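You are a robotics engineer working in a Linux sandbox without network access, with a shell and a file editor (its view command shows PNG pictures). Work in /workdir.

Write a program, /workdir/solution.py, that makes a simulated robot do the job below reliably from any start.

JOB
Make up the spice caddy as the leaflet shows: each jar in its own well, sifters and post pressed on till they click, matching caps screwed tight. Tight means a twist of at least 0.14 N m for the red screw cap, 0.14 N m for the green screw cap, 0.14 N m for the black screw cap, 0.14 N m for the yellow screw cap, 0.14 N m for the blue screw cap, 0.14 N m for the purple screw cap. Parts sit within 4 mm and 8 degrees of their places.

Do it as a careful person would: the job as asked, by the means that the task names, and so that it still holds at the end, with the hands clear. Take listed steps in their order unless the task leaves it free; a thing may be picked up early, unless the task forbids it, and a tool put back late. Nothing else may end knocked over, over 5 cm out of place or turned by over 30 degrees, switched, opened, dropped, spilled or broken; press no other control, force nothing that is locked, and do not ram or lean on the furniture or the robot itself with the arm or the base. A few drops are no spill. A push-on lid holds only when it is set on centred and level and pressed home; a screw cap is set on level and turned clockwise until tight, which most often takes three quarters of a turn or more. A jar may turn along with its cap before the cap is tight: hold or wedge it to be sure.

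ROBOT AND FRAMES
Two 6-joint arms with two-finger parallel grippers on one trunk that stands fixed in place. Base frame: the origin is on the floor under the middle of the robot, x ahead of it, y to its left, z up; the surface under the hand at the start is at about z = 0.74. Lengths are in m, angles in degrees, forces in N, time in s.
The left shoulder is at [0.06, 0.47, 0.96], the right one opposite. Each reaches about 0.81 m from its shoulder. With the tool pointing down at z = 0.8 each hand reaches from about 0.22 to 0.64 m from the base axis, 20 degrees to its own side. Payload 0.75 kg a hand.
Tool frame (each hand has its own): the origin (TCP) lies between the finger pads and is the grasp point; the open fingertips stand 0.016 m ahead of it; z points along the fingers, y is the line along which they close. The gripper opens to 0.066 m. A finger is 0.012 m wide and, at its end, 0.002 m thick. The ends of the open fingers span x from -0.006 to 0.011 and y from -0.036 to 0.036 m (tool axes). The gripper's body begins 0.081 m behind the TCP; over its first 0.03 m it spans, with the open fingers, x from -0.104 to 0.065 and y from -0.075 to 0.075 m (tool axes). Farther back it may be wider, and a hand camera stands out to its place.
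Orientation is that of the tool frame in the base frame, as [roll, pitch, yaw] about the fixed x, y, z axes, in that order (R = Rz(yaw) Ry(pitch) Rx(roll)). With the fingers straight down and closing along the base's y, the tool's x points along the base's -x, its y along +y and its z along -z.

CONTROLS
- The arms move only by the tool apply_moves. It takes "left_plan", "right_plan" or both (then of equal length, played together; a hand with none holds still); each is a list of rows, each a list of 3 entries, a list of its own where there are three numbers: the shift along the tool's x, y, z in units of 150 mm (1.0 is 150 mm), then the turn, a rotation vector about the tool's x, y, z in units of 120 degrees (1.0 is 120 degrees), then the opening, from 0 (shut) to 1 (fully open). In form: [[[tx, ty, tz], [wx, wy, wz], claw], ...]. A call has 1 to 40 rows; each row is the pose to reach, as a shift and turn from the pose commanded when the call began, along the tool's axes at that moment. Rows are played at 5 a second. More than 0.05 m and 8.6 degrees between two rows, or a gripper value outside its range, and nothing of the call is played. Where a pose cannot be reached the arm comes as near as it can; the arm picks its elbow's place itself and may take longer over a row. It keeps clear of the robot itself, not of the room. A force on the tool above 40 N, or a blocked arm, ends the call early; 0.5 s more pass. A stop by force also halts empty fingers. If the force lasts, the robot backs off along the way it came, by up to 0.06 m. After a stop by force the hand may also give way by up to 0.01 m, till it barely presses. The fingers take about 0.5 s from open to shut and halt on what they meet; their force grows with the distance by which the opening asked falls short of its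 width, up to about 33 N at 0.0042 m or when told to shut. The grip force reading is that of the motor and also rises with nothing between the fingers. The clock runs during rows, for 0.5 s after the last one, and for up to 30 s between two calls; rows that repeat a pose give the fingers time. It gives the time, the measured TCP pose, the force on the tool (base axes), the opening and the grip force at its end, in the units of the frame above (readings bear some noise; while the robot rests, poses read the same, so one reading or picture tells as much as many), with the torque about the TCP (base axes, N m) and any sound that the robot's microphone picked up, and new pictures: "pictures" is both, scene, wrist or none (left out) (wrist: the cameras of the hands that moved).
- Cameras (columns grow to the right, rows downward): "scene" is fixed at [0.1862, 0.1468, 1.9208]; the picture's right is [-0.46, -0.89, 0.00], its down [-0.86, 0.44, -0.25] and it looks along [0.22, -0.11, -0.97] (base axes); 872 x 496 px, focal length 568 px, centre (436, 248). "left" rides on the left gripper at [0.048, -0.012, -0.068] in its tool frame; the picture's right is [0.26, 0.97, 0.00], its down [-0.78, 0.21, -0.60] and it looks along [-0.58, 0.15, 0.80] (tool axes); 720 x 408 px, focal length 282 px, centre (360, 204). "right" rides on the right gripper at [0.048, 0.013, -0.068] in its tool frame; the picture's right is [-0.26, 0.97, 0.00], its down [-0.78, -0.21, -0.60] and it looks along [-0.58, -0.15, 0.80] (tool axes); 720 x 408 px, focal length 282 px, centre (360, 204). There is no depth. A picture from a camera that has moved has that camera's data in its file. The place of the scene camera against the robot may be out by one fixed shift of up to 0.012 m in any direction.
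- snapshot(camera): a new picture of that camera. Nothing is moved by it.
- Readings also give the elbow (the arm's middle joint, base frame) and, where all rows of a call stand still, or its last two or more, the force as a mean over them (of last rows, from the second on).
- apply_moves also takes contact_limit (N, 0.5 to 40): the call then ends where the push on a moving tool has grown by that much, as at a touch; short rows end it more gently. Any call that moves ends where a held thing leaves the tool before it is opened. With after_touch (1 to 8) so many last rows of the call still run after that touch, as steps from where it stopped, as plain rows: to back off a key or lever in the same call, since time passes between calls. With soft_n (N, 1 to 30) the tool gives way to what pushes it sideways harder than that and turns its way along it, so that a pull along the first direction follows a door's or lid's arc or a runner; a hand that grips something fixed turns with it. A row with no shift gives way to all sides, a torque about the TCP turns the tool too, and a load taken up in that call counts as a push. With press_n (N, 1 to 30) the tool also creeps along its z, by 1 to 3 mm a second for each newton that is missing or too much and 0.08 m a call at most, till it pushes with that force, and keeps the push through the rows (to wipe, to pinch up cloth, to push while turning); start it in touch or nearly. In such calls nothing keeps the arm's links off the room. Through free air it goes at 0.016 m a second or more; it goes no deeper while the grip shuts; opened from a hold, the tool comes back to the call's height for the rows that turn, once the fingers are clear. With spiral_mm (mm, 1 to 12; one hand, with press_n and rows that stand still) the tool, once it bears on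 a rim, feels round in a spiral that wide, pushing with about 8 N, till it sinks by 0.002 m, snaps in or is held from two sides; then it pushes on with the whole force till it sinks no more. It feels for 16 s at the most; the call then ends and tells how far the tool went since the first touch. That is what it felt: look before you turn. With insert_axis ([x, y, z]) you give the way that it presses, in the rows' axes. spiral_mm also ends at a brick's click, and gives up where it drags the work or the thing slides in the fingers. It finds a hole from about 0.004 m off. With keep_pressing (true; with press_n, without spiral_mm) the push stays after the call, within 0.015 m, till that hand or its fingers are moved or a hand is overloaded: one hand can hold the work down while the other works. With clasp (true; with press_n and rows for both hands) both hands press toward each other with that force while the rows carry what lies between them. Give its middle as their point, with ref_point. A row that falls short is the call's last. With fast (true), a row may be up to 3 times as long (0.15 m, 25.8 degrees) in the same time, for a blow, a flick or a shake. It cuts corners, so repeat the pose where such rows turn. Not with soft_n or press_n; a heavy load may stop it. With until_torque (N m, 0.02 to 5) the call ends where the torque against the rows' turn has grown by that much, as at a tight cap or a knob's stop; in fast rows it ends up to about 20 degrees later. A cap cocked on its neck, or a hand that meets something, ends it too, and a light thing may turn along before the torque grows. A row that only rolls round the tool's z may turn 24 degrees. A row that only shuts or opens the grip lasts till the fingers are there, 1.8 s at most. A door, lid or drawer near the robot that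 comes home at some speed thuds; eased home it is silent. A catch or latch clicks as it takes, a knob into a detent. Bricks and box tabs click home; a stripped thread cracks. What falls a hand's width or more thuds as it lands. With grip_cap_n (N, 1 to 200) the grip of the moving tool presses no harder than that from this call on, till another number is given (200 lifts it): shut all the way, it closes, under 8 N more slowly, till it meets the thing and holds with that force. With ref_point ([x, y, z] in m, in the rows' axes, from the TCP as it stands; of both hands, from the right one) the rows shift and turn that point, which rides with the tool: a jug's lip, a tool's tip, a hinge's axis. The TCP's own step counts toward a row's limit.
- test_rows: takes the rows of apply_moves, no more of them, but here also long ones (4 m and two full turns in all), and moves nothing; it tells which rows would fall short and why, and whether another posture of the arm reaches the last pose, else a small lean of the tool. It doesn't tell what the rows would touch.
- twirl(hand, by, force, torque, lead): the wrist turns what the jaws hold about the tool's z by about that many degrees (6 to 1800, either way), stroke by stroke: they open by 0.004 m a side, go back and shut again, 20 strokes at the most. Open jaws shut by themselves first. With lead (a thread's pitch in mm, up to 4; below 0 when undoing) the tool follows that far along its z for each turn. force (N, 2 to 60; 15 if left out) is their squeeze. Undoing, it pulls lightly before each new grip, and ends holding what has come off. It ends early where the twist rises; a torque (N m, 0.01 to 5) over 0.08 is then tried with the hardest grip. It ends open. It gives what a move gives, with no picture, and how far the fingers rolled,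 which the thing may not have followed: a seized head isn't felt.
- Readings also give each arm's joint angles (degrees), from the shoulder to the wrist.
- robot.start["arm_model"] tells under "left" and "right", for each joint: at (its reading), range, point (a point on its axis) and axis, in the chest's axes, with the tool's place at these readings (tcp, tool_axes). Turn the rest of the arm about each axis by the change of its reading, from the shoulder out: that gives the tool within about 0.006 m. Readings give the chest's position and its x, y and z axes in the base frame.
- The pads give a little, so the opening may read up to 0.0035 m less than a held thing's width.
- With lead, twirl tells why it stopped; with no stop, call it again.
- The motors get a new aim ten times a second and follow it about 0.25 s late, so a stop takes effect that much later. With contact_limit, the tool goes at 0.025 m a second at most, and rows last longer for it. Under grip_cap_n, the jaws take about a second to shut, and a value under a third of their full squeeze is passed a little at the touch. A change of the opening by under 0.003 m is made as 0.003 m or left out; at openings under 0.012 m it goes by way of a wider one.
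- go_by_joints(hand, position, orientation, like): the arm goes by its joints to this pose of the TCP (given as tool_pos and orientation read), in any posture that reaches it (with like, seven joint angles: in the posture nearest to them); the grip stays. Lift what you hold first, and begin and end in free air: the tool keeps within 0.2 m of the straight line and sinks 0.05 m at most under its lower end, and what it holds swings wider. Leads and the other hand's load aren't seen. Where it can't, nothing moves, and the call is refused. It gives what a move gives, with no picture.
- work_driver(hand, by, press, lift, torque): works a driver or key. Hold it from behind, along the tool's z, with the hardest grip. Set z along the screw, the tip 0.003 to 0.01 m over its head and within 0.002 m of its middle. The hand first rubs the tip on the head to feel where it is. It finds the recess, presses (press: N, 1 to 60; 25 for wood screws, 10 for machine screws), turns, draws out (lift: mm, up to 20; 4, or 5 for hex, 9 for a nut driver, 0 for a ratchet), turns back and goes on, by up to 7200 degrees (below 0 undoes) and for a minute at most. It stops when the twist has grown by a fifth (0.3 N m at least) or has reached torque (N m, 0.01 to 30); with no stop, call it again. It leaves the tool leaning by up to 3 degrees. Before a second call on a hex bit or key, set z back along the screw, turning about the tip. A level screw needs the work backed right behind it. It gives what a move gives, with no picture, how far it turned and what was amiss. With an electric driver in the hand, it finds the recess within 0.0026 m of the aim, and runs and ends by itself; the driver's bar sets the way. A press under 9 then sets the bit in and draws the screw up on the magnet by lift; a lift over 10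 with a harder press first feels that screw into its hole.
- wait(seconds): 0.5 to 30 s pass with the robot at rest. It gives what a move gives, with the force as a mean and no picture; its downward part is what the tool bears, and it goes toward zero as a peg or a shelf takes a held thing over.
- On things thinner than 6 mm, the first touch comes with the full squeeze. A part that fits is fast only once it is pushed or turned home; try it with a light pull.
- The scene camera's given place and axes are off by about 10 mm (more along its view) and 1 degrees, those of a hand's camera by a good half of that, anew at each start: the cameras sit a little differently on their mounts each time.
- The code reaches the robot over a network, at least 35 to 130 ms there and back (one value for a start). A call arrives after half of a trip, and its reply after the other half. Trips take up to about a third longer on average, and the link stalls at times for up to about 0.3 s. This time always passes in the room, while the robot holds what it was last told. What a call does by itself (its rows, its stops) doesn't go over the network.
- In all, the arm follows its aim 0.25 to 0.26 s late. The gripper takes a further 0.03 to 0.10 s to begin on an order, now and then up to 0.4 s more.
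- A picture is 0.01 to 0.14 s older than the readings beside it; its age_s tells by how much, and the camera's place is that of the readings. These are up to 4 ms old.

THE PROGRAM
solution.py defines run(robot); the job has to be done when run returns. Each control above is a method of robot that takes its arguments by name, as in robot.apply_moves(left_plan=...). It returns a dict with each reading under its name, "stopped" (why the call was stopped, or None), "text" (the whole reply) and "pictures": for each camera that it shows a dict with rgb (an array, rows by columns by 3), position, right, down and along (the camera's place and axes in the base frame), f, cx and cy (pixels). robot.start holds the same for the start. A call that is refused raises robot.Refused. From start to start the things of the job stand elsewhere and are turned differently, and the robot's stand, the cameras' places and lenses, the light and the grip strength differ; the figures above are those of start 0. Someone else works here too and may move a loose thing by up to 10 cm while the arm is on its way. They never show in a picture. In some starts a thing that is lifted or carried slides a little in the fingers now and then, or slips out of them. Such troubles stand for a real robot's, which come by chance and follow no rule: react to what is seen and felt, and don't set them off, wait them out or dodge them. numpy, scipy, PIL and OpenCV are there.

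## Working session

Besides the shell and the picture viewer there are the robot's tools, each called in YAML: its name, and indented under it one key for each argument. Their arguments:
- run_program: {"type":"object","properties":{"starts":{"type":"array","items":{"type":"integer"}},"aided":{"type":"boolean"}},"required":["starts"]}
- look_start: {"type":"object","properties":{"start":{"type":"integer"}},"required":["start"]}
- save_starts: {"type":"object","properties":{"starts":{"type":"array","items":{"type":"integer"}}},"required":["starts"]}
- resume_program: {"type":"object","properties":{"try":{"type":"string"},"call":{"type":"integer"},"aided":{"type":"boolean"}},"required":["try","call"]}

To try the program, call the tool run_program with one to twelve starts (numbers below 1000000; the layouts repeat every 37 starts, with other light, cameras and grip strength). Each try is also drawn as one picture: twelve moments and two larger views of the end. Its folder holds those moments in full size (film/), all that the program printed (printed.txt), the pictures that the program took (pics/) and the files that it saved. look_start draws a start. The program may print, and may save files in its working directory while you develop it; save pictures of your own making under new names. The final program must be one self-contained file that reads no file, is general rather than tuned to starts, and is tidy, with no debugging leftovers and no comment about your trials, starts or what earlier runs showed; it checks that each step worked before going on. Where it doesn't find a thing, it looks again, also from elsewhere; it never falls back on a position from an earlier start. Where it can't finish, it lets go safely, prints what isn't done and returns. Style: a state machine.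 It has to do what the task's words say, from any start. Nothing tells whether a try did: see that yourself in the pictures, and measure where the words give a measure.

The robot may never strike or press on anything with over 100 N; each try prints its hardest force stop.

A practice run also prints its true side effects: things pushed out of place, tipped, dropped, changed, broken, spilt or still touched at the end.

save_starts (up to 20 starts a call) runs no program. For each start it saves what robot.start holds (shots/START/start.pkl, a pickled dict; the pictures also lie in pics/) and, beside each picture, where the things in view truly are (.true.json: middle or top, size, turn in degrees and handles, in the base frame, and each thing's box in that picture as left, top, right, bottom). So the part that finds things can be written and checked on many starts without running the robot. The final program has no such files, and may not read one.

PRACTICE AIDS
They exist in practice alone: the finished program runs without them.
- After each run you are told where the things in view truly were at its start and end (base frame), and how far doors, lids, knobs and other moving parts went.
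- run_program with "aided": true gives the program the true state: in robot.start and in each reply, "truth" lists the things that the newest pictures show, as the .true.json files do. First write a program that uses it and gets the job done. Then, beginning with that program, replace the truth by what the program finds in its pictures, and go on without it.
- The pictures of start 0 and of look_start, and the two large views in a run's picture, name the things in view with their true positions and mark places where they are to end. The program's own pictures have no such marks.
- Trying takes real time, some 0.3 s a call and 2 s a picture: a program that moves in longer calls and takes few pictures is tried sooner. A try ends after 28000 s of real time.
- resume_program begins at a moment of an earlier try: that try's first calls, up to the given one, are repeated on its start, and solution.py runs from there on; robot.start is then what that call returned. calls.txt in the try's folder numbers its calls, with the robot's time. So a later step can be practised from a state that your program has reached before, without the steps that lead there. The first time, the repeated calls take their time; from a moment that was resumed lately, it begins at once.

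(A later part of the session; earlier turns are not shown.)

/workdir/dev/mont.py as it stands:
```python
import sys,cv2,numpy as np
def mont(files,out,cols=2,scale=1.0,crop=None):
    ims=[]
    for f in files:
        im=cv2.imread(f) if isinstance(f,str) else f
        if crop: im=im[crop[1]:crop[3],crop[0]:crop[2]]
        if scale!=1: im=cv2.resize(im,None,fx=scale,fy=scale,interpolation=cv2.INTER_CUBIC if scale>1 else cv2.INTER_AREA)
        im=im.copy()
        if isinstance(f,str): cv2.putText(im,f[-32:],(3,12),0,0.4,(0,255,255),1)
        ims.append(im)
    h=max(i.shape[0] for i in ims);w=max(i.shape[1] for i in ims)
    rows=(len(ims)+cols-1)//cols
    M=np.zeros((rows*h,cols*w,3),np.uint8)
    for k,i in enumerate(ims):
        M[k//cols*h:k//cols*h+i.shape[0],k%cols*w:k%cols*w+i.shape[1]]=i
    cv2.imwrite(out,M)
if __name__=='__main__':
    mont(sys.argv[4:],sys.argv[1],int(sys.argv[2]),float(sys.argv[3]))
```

View /workdir/runs/003_start0/film.png

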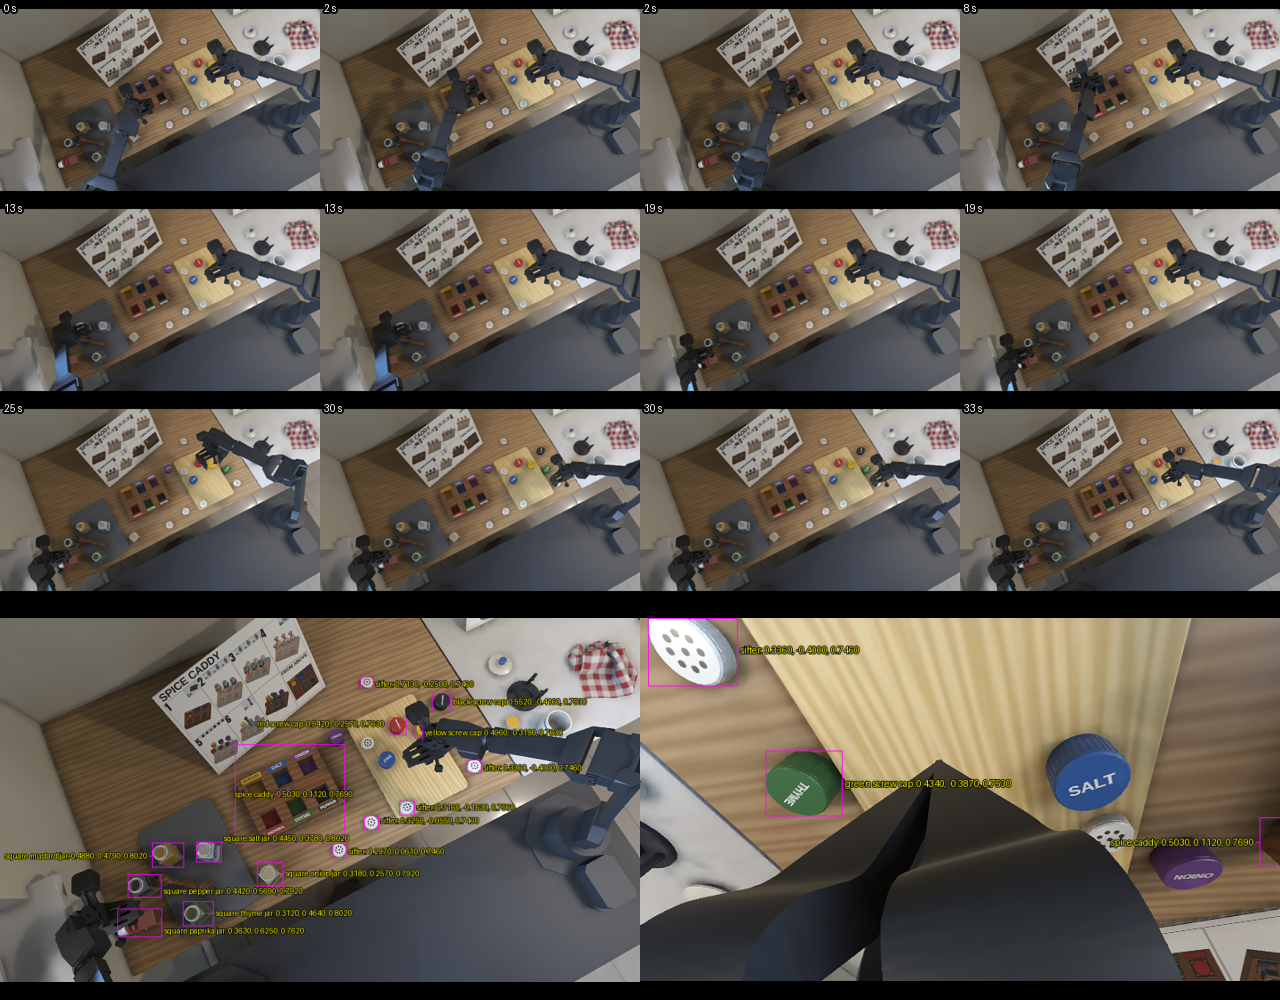

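```bash
cd /workdir; P=runs/003_start0/pics; python3 dev/mont.py v/a.png 2 1.3 $P/00{1,2,3,4,6,7}_left.png; python3 dev/mont.py v/b.png 2 1.3 $P/0{09,10,14}_left.png $P/0{17,18,19}_right.png
```

```text
(no output)
```

View /workdir/v/a.png

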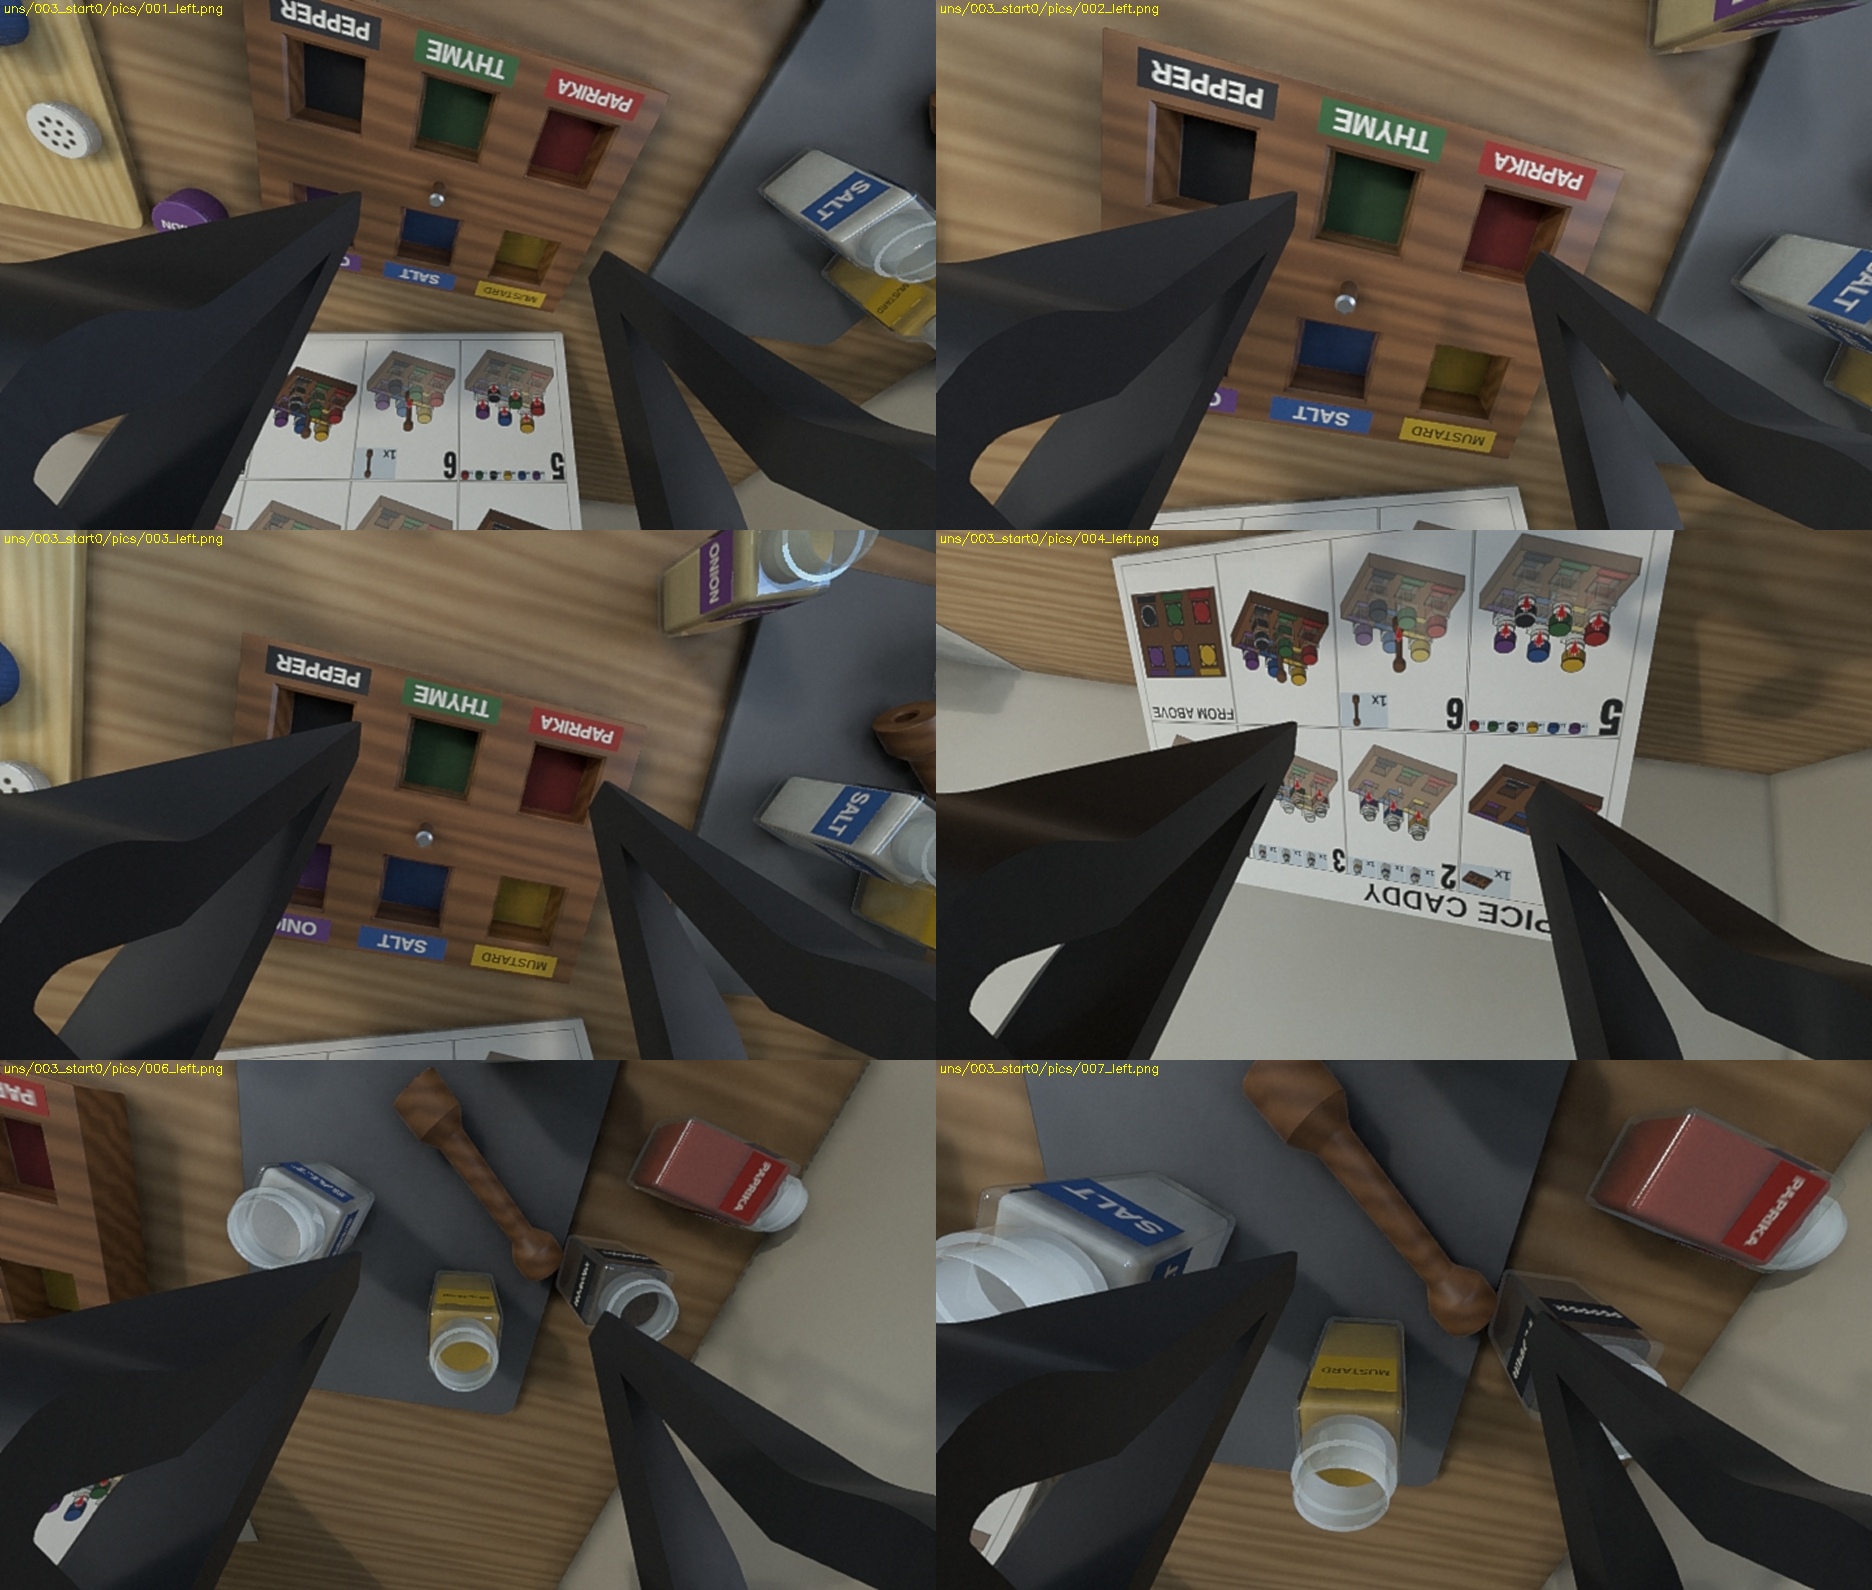

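View /workdir/v/b.png

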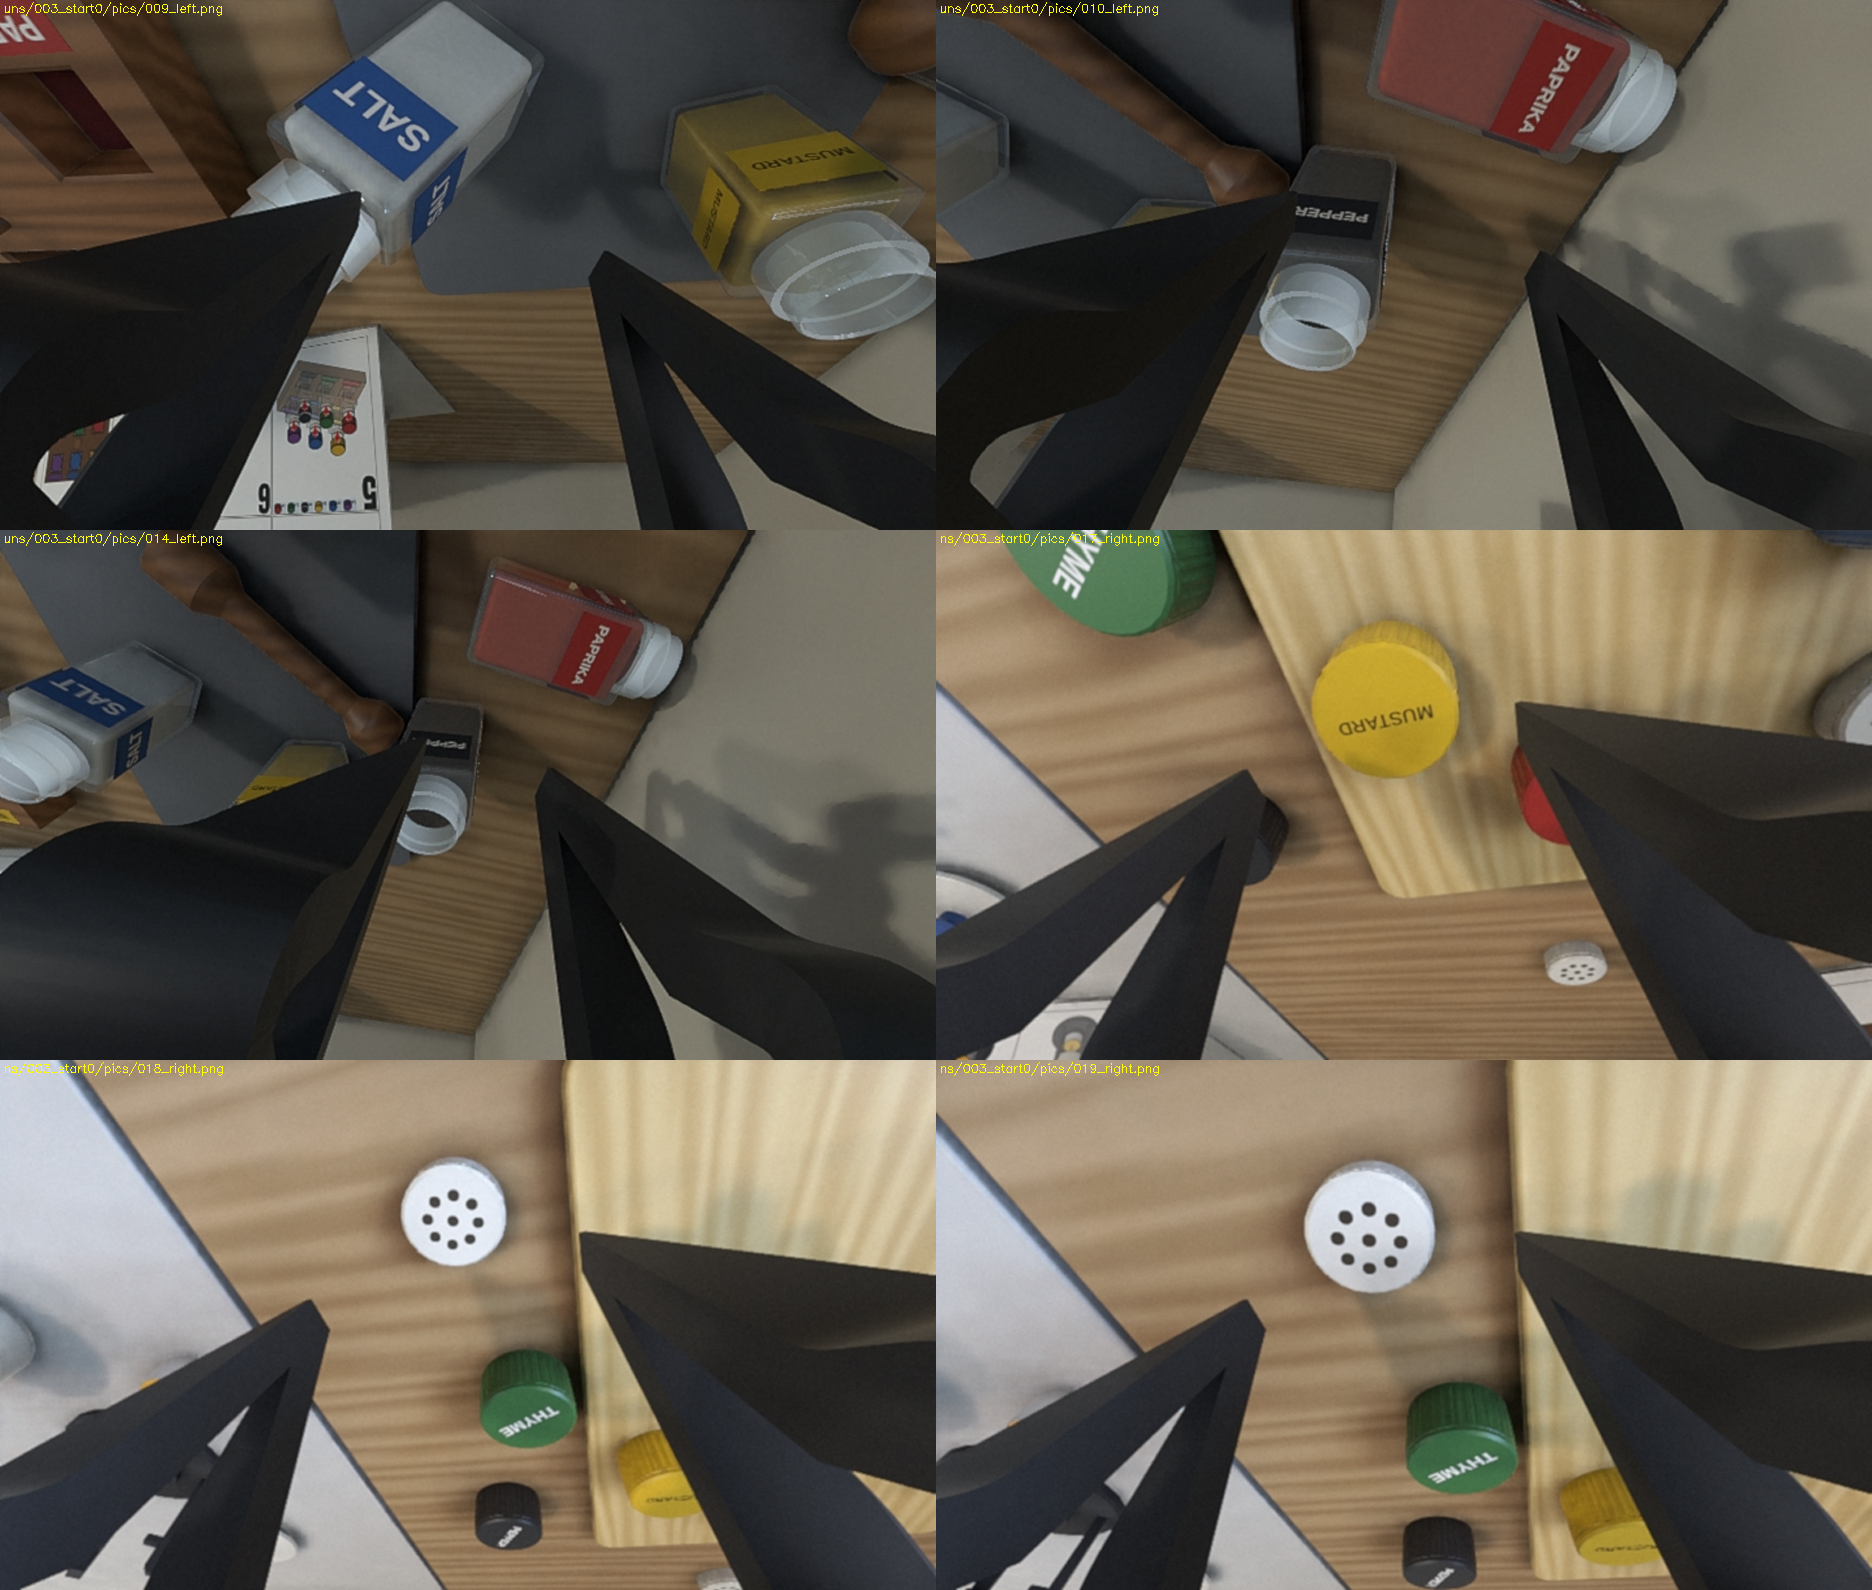

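```bash
cd /workdir; python3 -c "
import json,pickle,numpy as np,cv2
L=pickle.load(open('runs/003_start0/log.pkl','rb'))
print(L[4]['truth'][:3]); print(len(L[4]['truth']), [t['name'] for t in L[4]['truth']][-5:]); print(L[4]['pictures']['left'].keys())
im=np.full((700,1500,3),255,np.uint8)
def P(c): return int((0.8-c[1])*1000),int((0.85-c[0])*1000)
for s in range(37):
    T=json.load(open(f'shots/{s}/pics/000_scene.true.json'))['things']
    m=[t for t in T if 'mustard' in t['name']][0];y=[t for t in T if 'yellow' in t['name']][0]
    d=np.array(m['centre'])-y['centre']
    print(s,m['centre'],m['yaw'],y['centre'],y['yaw'],round(np.linalg.norm(d[:2]),3),[(t['name'][:3],t['tilt'],t['centre'][2]) for t in T if t['tilt'] and 'jar' not in t['name']],T[0]['foot_top_z'])
    for t in T:
        n=t['name']
        col=(0,0,0) if 'caddy' in n else ((0,0,255) if t['tilt']>30 else (0,160,0)) if 'jar' in n else (255,0,0) if 'cap' in n else (200,200,0)
        cv2.circle(im,P(t['centre']),4,col,-1)
for sy in(.47,-.47): cv2.circle(im,P((.06,sy)),595,(128,128,128),1)
for x in np.arange(.2,.9,.1): cv2.line(im,P((x,.8)),P((x,-.7)),(220,220,220));cv2.putText(im,'%.1f'%x,P((x,.8)),0,.4,0)
for y in np.arange(-.7,.8,.1): cv2.line(im,P((.1,y)),P((.9,y)),(220,220,220));cv2.putText(im,'%.1f'%y,P((.17,y)),0,.4,0)
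cv2.imwrite('v/a.png',im)
"
```

```text
[{'name': 'spice caddy', 'centre': [0.503, 0.112, 0.769], 'size': [0.25, 0.19, 0.058], 'yaw': -90.0, 'tilt': 0, 'foot_top_z': [0.74, 0.798]}, {'name': 'square paprika jar', 'centre': [0.363, 0.625, 0.762], 'size': [0.044, 0.044, 0.104], 'yaw': 84.0, 'tilt': 90, 'foot_top_z': [0.74, 0.783]}, {'name': 'square thyme jar', 'centre': [0.312, 0.464, 0.802], 'size': [0.044, 0.044, 0.104], 'yaw': 17.0, 'tilt': 0, 'foot_top_z': [0.75, 0.854]}]
16 ['sifter', 'black screw cap', 'sifter', 'yellow screw cap', 'sifter']
dict_keys(['position', 'right', 'down', 'along', 'f', 'cx', 'cy', 'age_s', 'rgb'])
0 [0.488, 0.479, 0.802] -80.0 [0.496, -0.319, 0.763] -90.0 0.798 [] [0.74, 0.798]
1 [0.515, 0.462, 0.802] -71.0 [0.496, -0.369, 0.763] -90.0 0.831 [] [0.74, 0.798]
2 [0.518, 0.472, 0.802] -94.0 [0.496, -0.319, 0.763] -90.0 0.791 [] [0.74, 0.798]
3 [0.51, 0.495, 0.802] -81.0 [0.496, -0.319, 0.763] -90.0 0.814 [] [0.74, 0.798]
4 [0.573, 0.44, 0.802] -80.0 [0.544, -0.391, 0.763] -86.0 0.832 [('sif', 23, 0.753)] [0.74, 0.798]
5 [0.54, 0.432, 0.802] -86.0 [0.546, -0.369, 0.763] -90.0 0.801 [('sif', 19, 0.752)] [0.74, 0.798]
6 [0.519, 0.5, 0.802] -95.0 [0.496, -0.319, 0.763] -90.0 0.819 [] [0.74, 0.798]
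7 [0.555, 0.431, 0.802] -84.0 [0.546, -0.369, 0.763] -90.0 0.8 [] [0.74, 0.798]
8 [0.491, 0.483, 0.802] -84.0 [0.525, -0.316, 0.763] -86.0 0.8 [] [0.74, 0.798]
9 [0.516, 0.488, 0.802] -86.0 [0.496, -0.319, 0.763] -90.0 0.807 [('sif', 24, 0.753)] [0.74, 0.798]
10 [0.514, 0.545, 0.802] -77.0 [0.496, -0.269, 0.763] -90.0 0.814 [] [0.74, 0.798]
11 [0.502, 0.484, 0.802] -80.0 [0.496, -0.319, 0.763] -90.0 0.803 [] [0.74, 0.798]
12 [0.533, 0.436, 0.802] -91.0 [0.496, -0.369, 0.763] -90.0 0.806 [('bla', 18, 0.76)] [0.74, 0.798]
13 [0.552, 0.423, 0.802] -80.0 [0.546, -0.369, 0.763] -90.0 0.792 [('red', 24, 0.761), ('sif', 24, 0.753)] [0.74, 0.798]
14 [0.533, 0.479, 0.802] -84.0 [0.496, -0.319, 0.763] -90.0 0.799 [] [0.74, 0.798]
15 [0.553, 0.454, 0.802] -85.0 [0.546, -0.369, 0.763] -90.0 0.823 [('sif', 24, 0.753)] [0.74, 0.798]
16 [0.443, 0.448, 0.802] -78.0 [0.449, -0.365, 0.763] -90.0 0.813 [] [0.74, 0.798]
17 [0.54, 0.437, 0.802] -81.0 [0.546, -0.369, 0.763] -90.0 0.806 [] [0.74, 0.798]
18 [0.493, 0.502, 0.802] -82.0 [0.496, -0.319, 0.763] -90.0 0.821 [] [0.74, 0.798]
19 [0.501, 0.502, 0.802] -80.0 [0.5, -0.307, 0.763] -88.0 0.809 [] [0.74, 0.798]
20 [0.51, 0.475, 0.802] -83.0 [0.496, -0.319, 0.763] -90.0 0.794 [] [0.74, 0.798]
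21 [0.504, 0.502, 0.802] -90.0 [0.496, -0.319, 0.763] -90.0 0.821 [] [0.74, 0.798]
22 [0.506, 0.459, 0.802] -78.0 [0.496, -0.369, 0.763] -90.0 0.828 [('bla', 16, 0.759)] [0.74, 0.798]
23 [0.527, 0.443, 0.802] -89.0 [0.496, -0.369, 0.763] -90.0 0.813 [('bla', 15, 0.759)] [0.74, 0.798]
24 [0.538, 0.428, 0.802] -85.0 [0.546, -0.369, 0.763] -90.0 0.797 [] [0.74, 0.798]
25 [0.484, 0.45, 0.802] -81.0 [0.496, -0.369, 0.763] -90.0 0.819 [('sif', 21, 0.752), ('bla', 13, 0.758)] [0.74, 0.798]
26 [0.548, 0.474, 0.802] -72.0 [0.546, -0.369, 0.763] -90.0 0.843 [('sif', 21, 0.752)] [0.74, 0.798]
27 [0.499, 0.504, 0.802] -81.0 [0.496, -0.319, 0.763] -90.0 0.823 [('sif', 24, 0.753)] [0.74, 0.798]
28 [0.505, 0.479, 0.802] -85.0 [0.496, -0.319, 0.763] -90.0 0.798 [('sif', 17, 0.751)] [0.74, 0.798]
29 [0.52, 0.495, 0.802] -79.0 [0.492, -0.31, 0.763] -91.0 0.805 [('gre', 15, 0.759), ('sif', 25, 0.753)] [0.74, 0.798]
30 [0.506, 0.472, 0.802] -72.0 [0.496, -0.369, 0.763] -90.0 0.841 [] [0.74, 0.798]
31 [0.476, 0.447, 0.802] -82.0 [0.446, -0.369, 0.763] -90.0 0.817 [] [0.74, 0.798]
32 [0.452, 0.46, 0.802] -80.0 [0.446, -0.369, 0.763] -90.0 0.829 [] [0.74, 0.798]
33 [0.532, 0.476, 0.802] -96.0 [0.498, -0.315, 0.763] -89.0 0.792 [] [0.74, 0.798]
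34 [0.44, 0.518, 0.802] -76.0 [0.446, -0.319, 0.763] -90.0 0.837 [('gre', 13, 0.758)] [0.74, 0.798]
35 [0.515, 0.464, 0.802] -87.0 [0.496, -0.319, 0.763] -90.0 0.783 [] [0.74, 0.798]
36 [0.494, 0.474, 0.802] -81.0 [0.496, -0.319, 0.763] -90.0 0.793 [('sif', 27, 0.754), ('bla', 17, 0.759)] [0.74, 0.798]
```

View /workdir/v/a.png

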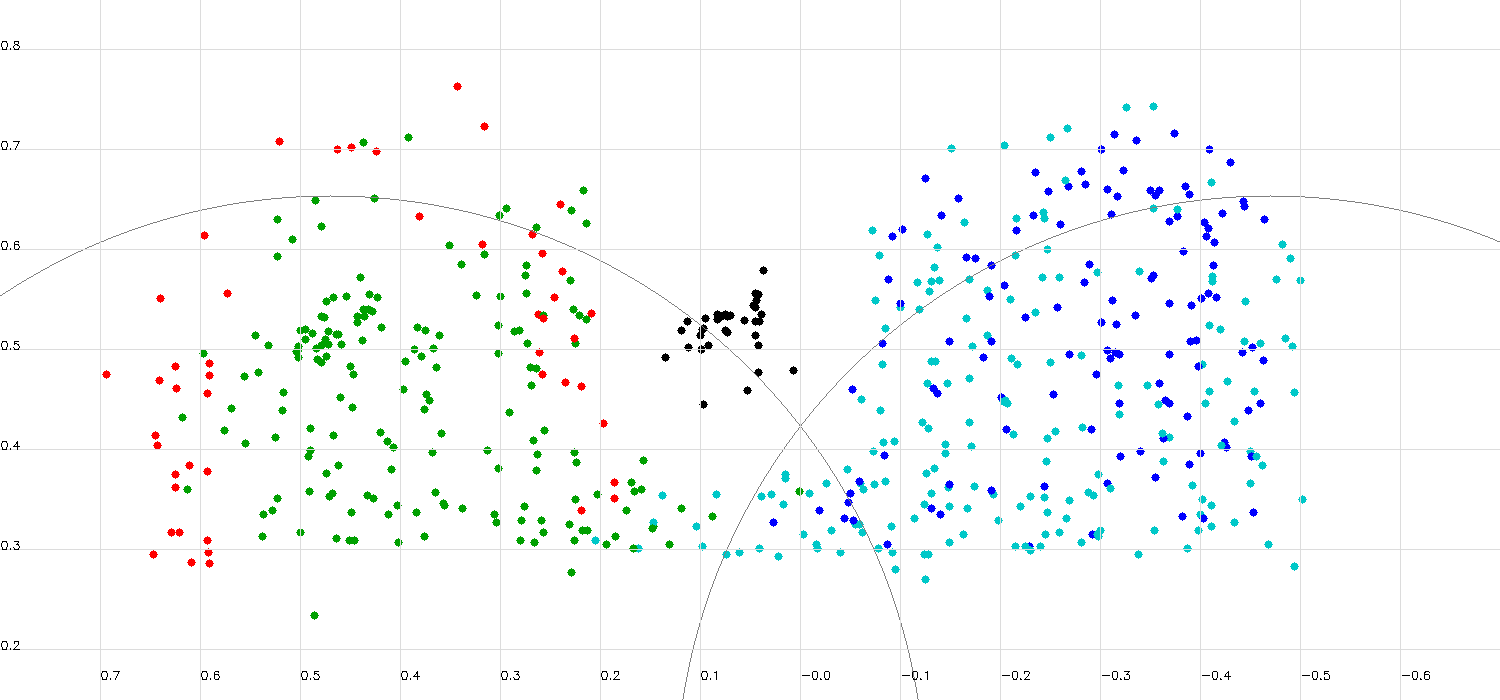

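```bash
cd /workdir
cat > dev/kin0.py <<'E'
import numpy as np, time
from scipy.spatial.transform import Rotation as Ro
def Rx(a): c,s=np.cos(a),np.sin(a); return np.array([[1,0,0],[0,c,-s],[0,s,c]])
def Ry(a): c,s=np.cos(a),np.sin(a); return np.array([[c,0,s],[0,1,0],[-s,0,c]])
def Rz(a): c,s=np.cos(a),np.sin(a); return np.array([[c,-s,0],[s,c,0],[0,0,1]])
rad=np.radians
C=np.array([[0,0,1.],[0,1,0],[-1,0,0]])
SH={'left':np.array([.06,.47,.96]),'right':np.array([.06,-.47,.96])}
LO=rad([-175,-104,2,-175,-105,-175]);HI=rad([175,70,178,175,126,175])
def T(R,p):
    M=np.eye(4);M[:3,:3]=R;M[:3,3]=p;return M
def joints(r,h):
    q=rad(np.array(r[h+'_joint angles'])[[0,1,3,4,5,6]])
    return q*([-1,1,1,-1,1,-1] if h=='left' else 1)
def fk(h,q):
    A=Rz(q[0]);F=A@Ry(q[1]+q[2]-np.pi/2)
    R=F@Rx(q[3])@Ry(q[4])@Rx(q[5])@C
    return T(R,SH[h]+A@Ry(q[1])@[.05955,0,.3]+F[:,0]*.3+R[:,2]*.199744)
def ik(h,M,flip=False):
    W=M[:3,3]-M[:3,2]*.199744-SH[h]
    a=np.arctan2(W[1],W[0]);r=np.hypot(W[0],W[1]);d=np.hypot(r,W[2]);L=np.hypot(.05955,.3)
    if d>L+.3-1e-4: return None
    el=np.arctan2(W[2],r);b=np.arccos((L*L+d*d-.09)/(2*L*d));c=np.arccos((.09+d*d-L*L)/(.6*d))
    s=np.pi/2-el-b-np.arctan2(.05955,.3);pitch=c-el
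    N=(Rz(a)@Ry(pitch)).T@M[:3,:3]@C.T
    w=np.arccos(np.clip(N[0,0],-1,1));sg=-1 if flip else 1
    return np.array([a,s,pitch+np.pi/2-s,np.arctan2(sg*N[1,0],-sg*N[2,0]),sg*w,np.arctan2(sg*N[0,1],sg*N[0,2])])
def ok(h,M):
    q=ik(h,M); return q is not None and (q>LO+.05).all() and (q<HI-.05).all() and q[2]>rad(28) and q[4]>rad(12)
def pose(r,h): return T(Ro.from_euler('xyz',r[h+'_orientation'],degrees=True).as_matrix(),r[h+'_tool_pos'])
DOWN=np.diag([-1.,1,-1])
def ori(yaw,tilt=0,roll=0): return Rz(rad(yaw))@Ry(-rad(tilt))@DOWN@Rz(rad(roll))
def camT(p): 
    R=np.array([p['right'],p['down'],p['along']]).T;u,_,v=np.linalg.svd(R);return T(u@v,p['position'])
def diff(A,B): return np.r_[(A[:3,3]-B[:3,3])*1000,Ro.from_matrix(A[:3,:3]@B[:3,:3].T).as_rotvec(degrees=True)]
class B:
    def __init__(s,robot):
        s.r=robot; s.last=robot.start; s.cmd={h:pose(robot.start,h) for h in SH}; s.log=[robot.start]; s.g={h:1 for h in SH}
    def go(s,tg,g=None,pic='wrist',v=.04,w=8,hold=2,say=True,**k):
        D={};n=1
        for h,M in tg.items():
            X=np.linalg.inv(s.cmd[h])@M; D[h]=X[:3,3],Ro.from_matrix(X[:3,:3]).as_rotvec(degrees=True)
            n=max(n,int(max(np.linalg.norm(D[h][0])/v,np.linalg.norm(D[h][1])/w))+1)
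            if g is not None: s.g[h]=g
        pl={h+'_plan':[[list(d*min(i,n)/n/0.15),list(w_*min(i,n)/n/120),s.g[h]] for i in range(1,n+1+hold)] for h,(d,w_) in D.items()}
        r=s.r.apply_moves(**pl,pictures=pic,**k)
        s.last=r; s.log.append(r)
        for h,M in tg.items():
            s.cmd[h]=M if not r['stopped'] else pose(r,h)
            r[h+'_cmd']=M
            if say: print(len(s.log)-1,h,M[:3,3].round(3),'t',r['time'],'err',diff(pose(r,h),M).round(1),r[h+'_contact_force'],r[h+'_width'],r['stopped'] or '',[(a,b) for a,b in r.items() if a not in s.log[0] and 'mean' not in a and 'allow' not in a and 'cmd' not in a])
        return r
E
cat > solution.py <<'E'
import sys; sys.path.insert(0,'/workdir/dev')
from kin0 import *
import pickle
def run(robot):
    t0=time.time();print(time.ctime())
    b=B(robot); rng=np.random.default_rng(1)
    for h in SH: print(diff(fk(h,joints(robot.start,h)),pose(robot.start,h)).round(2), np.degrees(ik(h,pose(robot.start,h))-joints(robot.start,h)).round(2))
    cad=np.array(robot.start['truth'][0]['centre'])
    park={'left':T(ori(0),[.36,.42,1.05]),'right':T(ori(0),[.36,-.42,1.05])}
    b.go(park,pic='both')
    for h in SH:
        X=np.linalg.inv(pose(robot.start,h))@camT(robot.start['pictures'][h]);print(X.round(4))
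        n=0
        while n<22:
            az=np.degrees(np.arctan2(*(cad-SH[h])[1::-1]))
            R=ori(az+rng.uniform(-50,50),rng.uniform(-25,35),rng.uniform(-60,60))
            p=cad+rng.normal(0,.02,3)-R@(X[:3,:3]@[0.08 if h=='left' else -.08,-.25,1]*rng.uniform(.19,.33)+X[:3,3])
            M=T(R,p)
            if not ok(h,M) or p[2]<.90 or p[0]>cad[0]+.03: continue
            if not all(ok(h,T(b.cmd[h][:3,:3]@Ro.from_rotvec(f*Ro.from_matrix(b.cmd[h][:3,:3].T@R).as_rotvec()).as_matrix(),b.cmd[h][:3,3]*(1-f)+p*f)) for f in (.25,.5,.75)): continue
            b.go({h:M},pic='wrist' if n%4 else 'both');n+=1
        b.go({h:park[h]},pic='none')
    pickle.dump(b.log,open('log.pkl','wb'));print(time.time()-t0)
E
```

```text
(no output)
```

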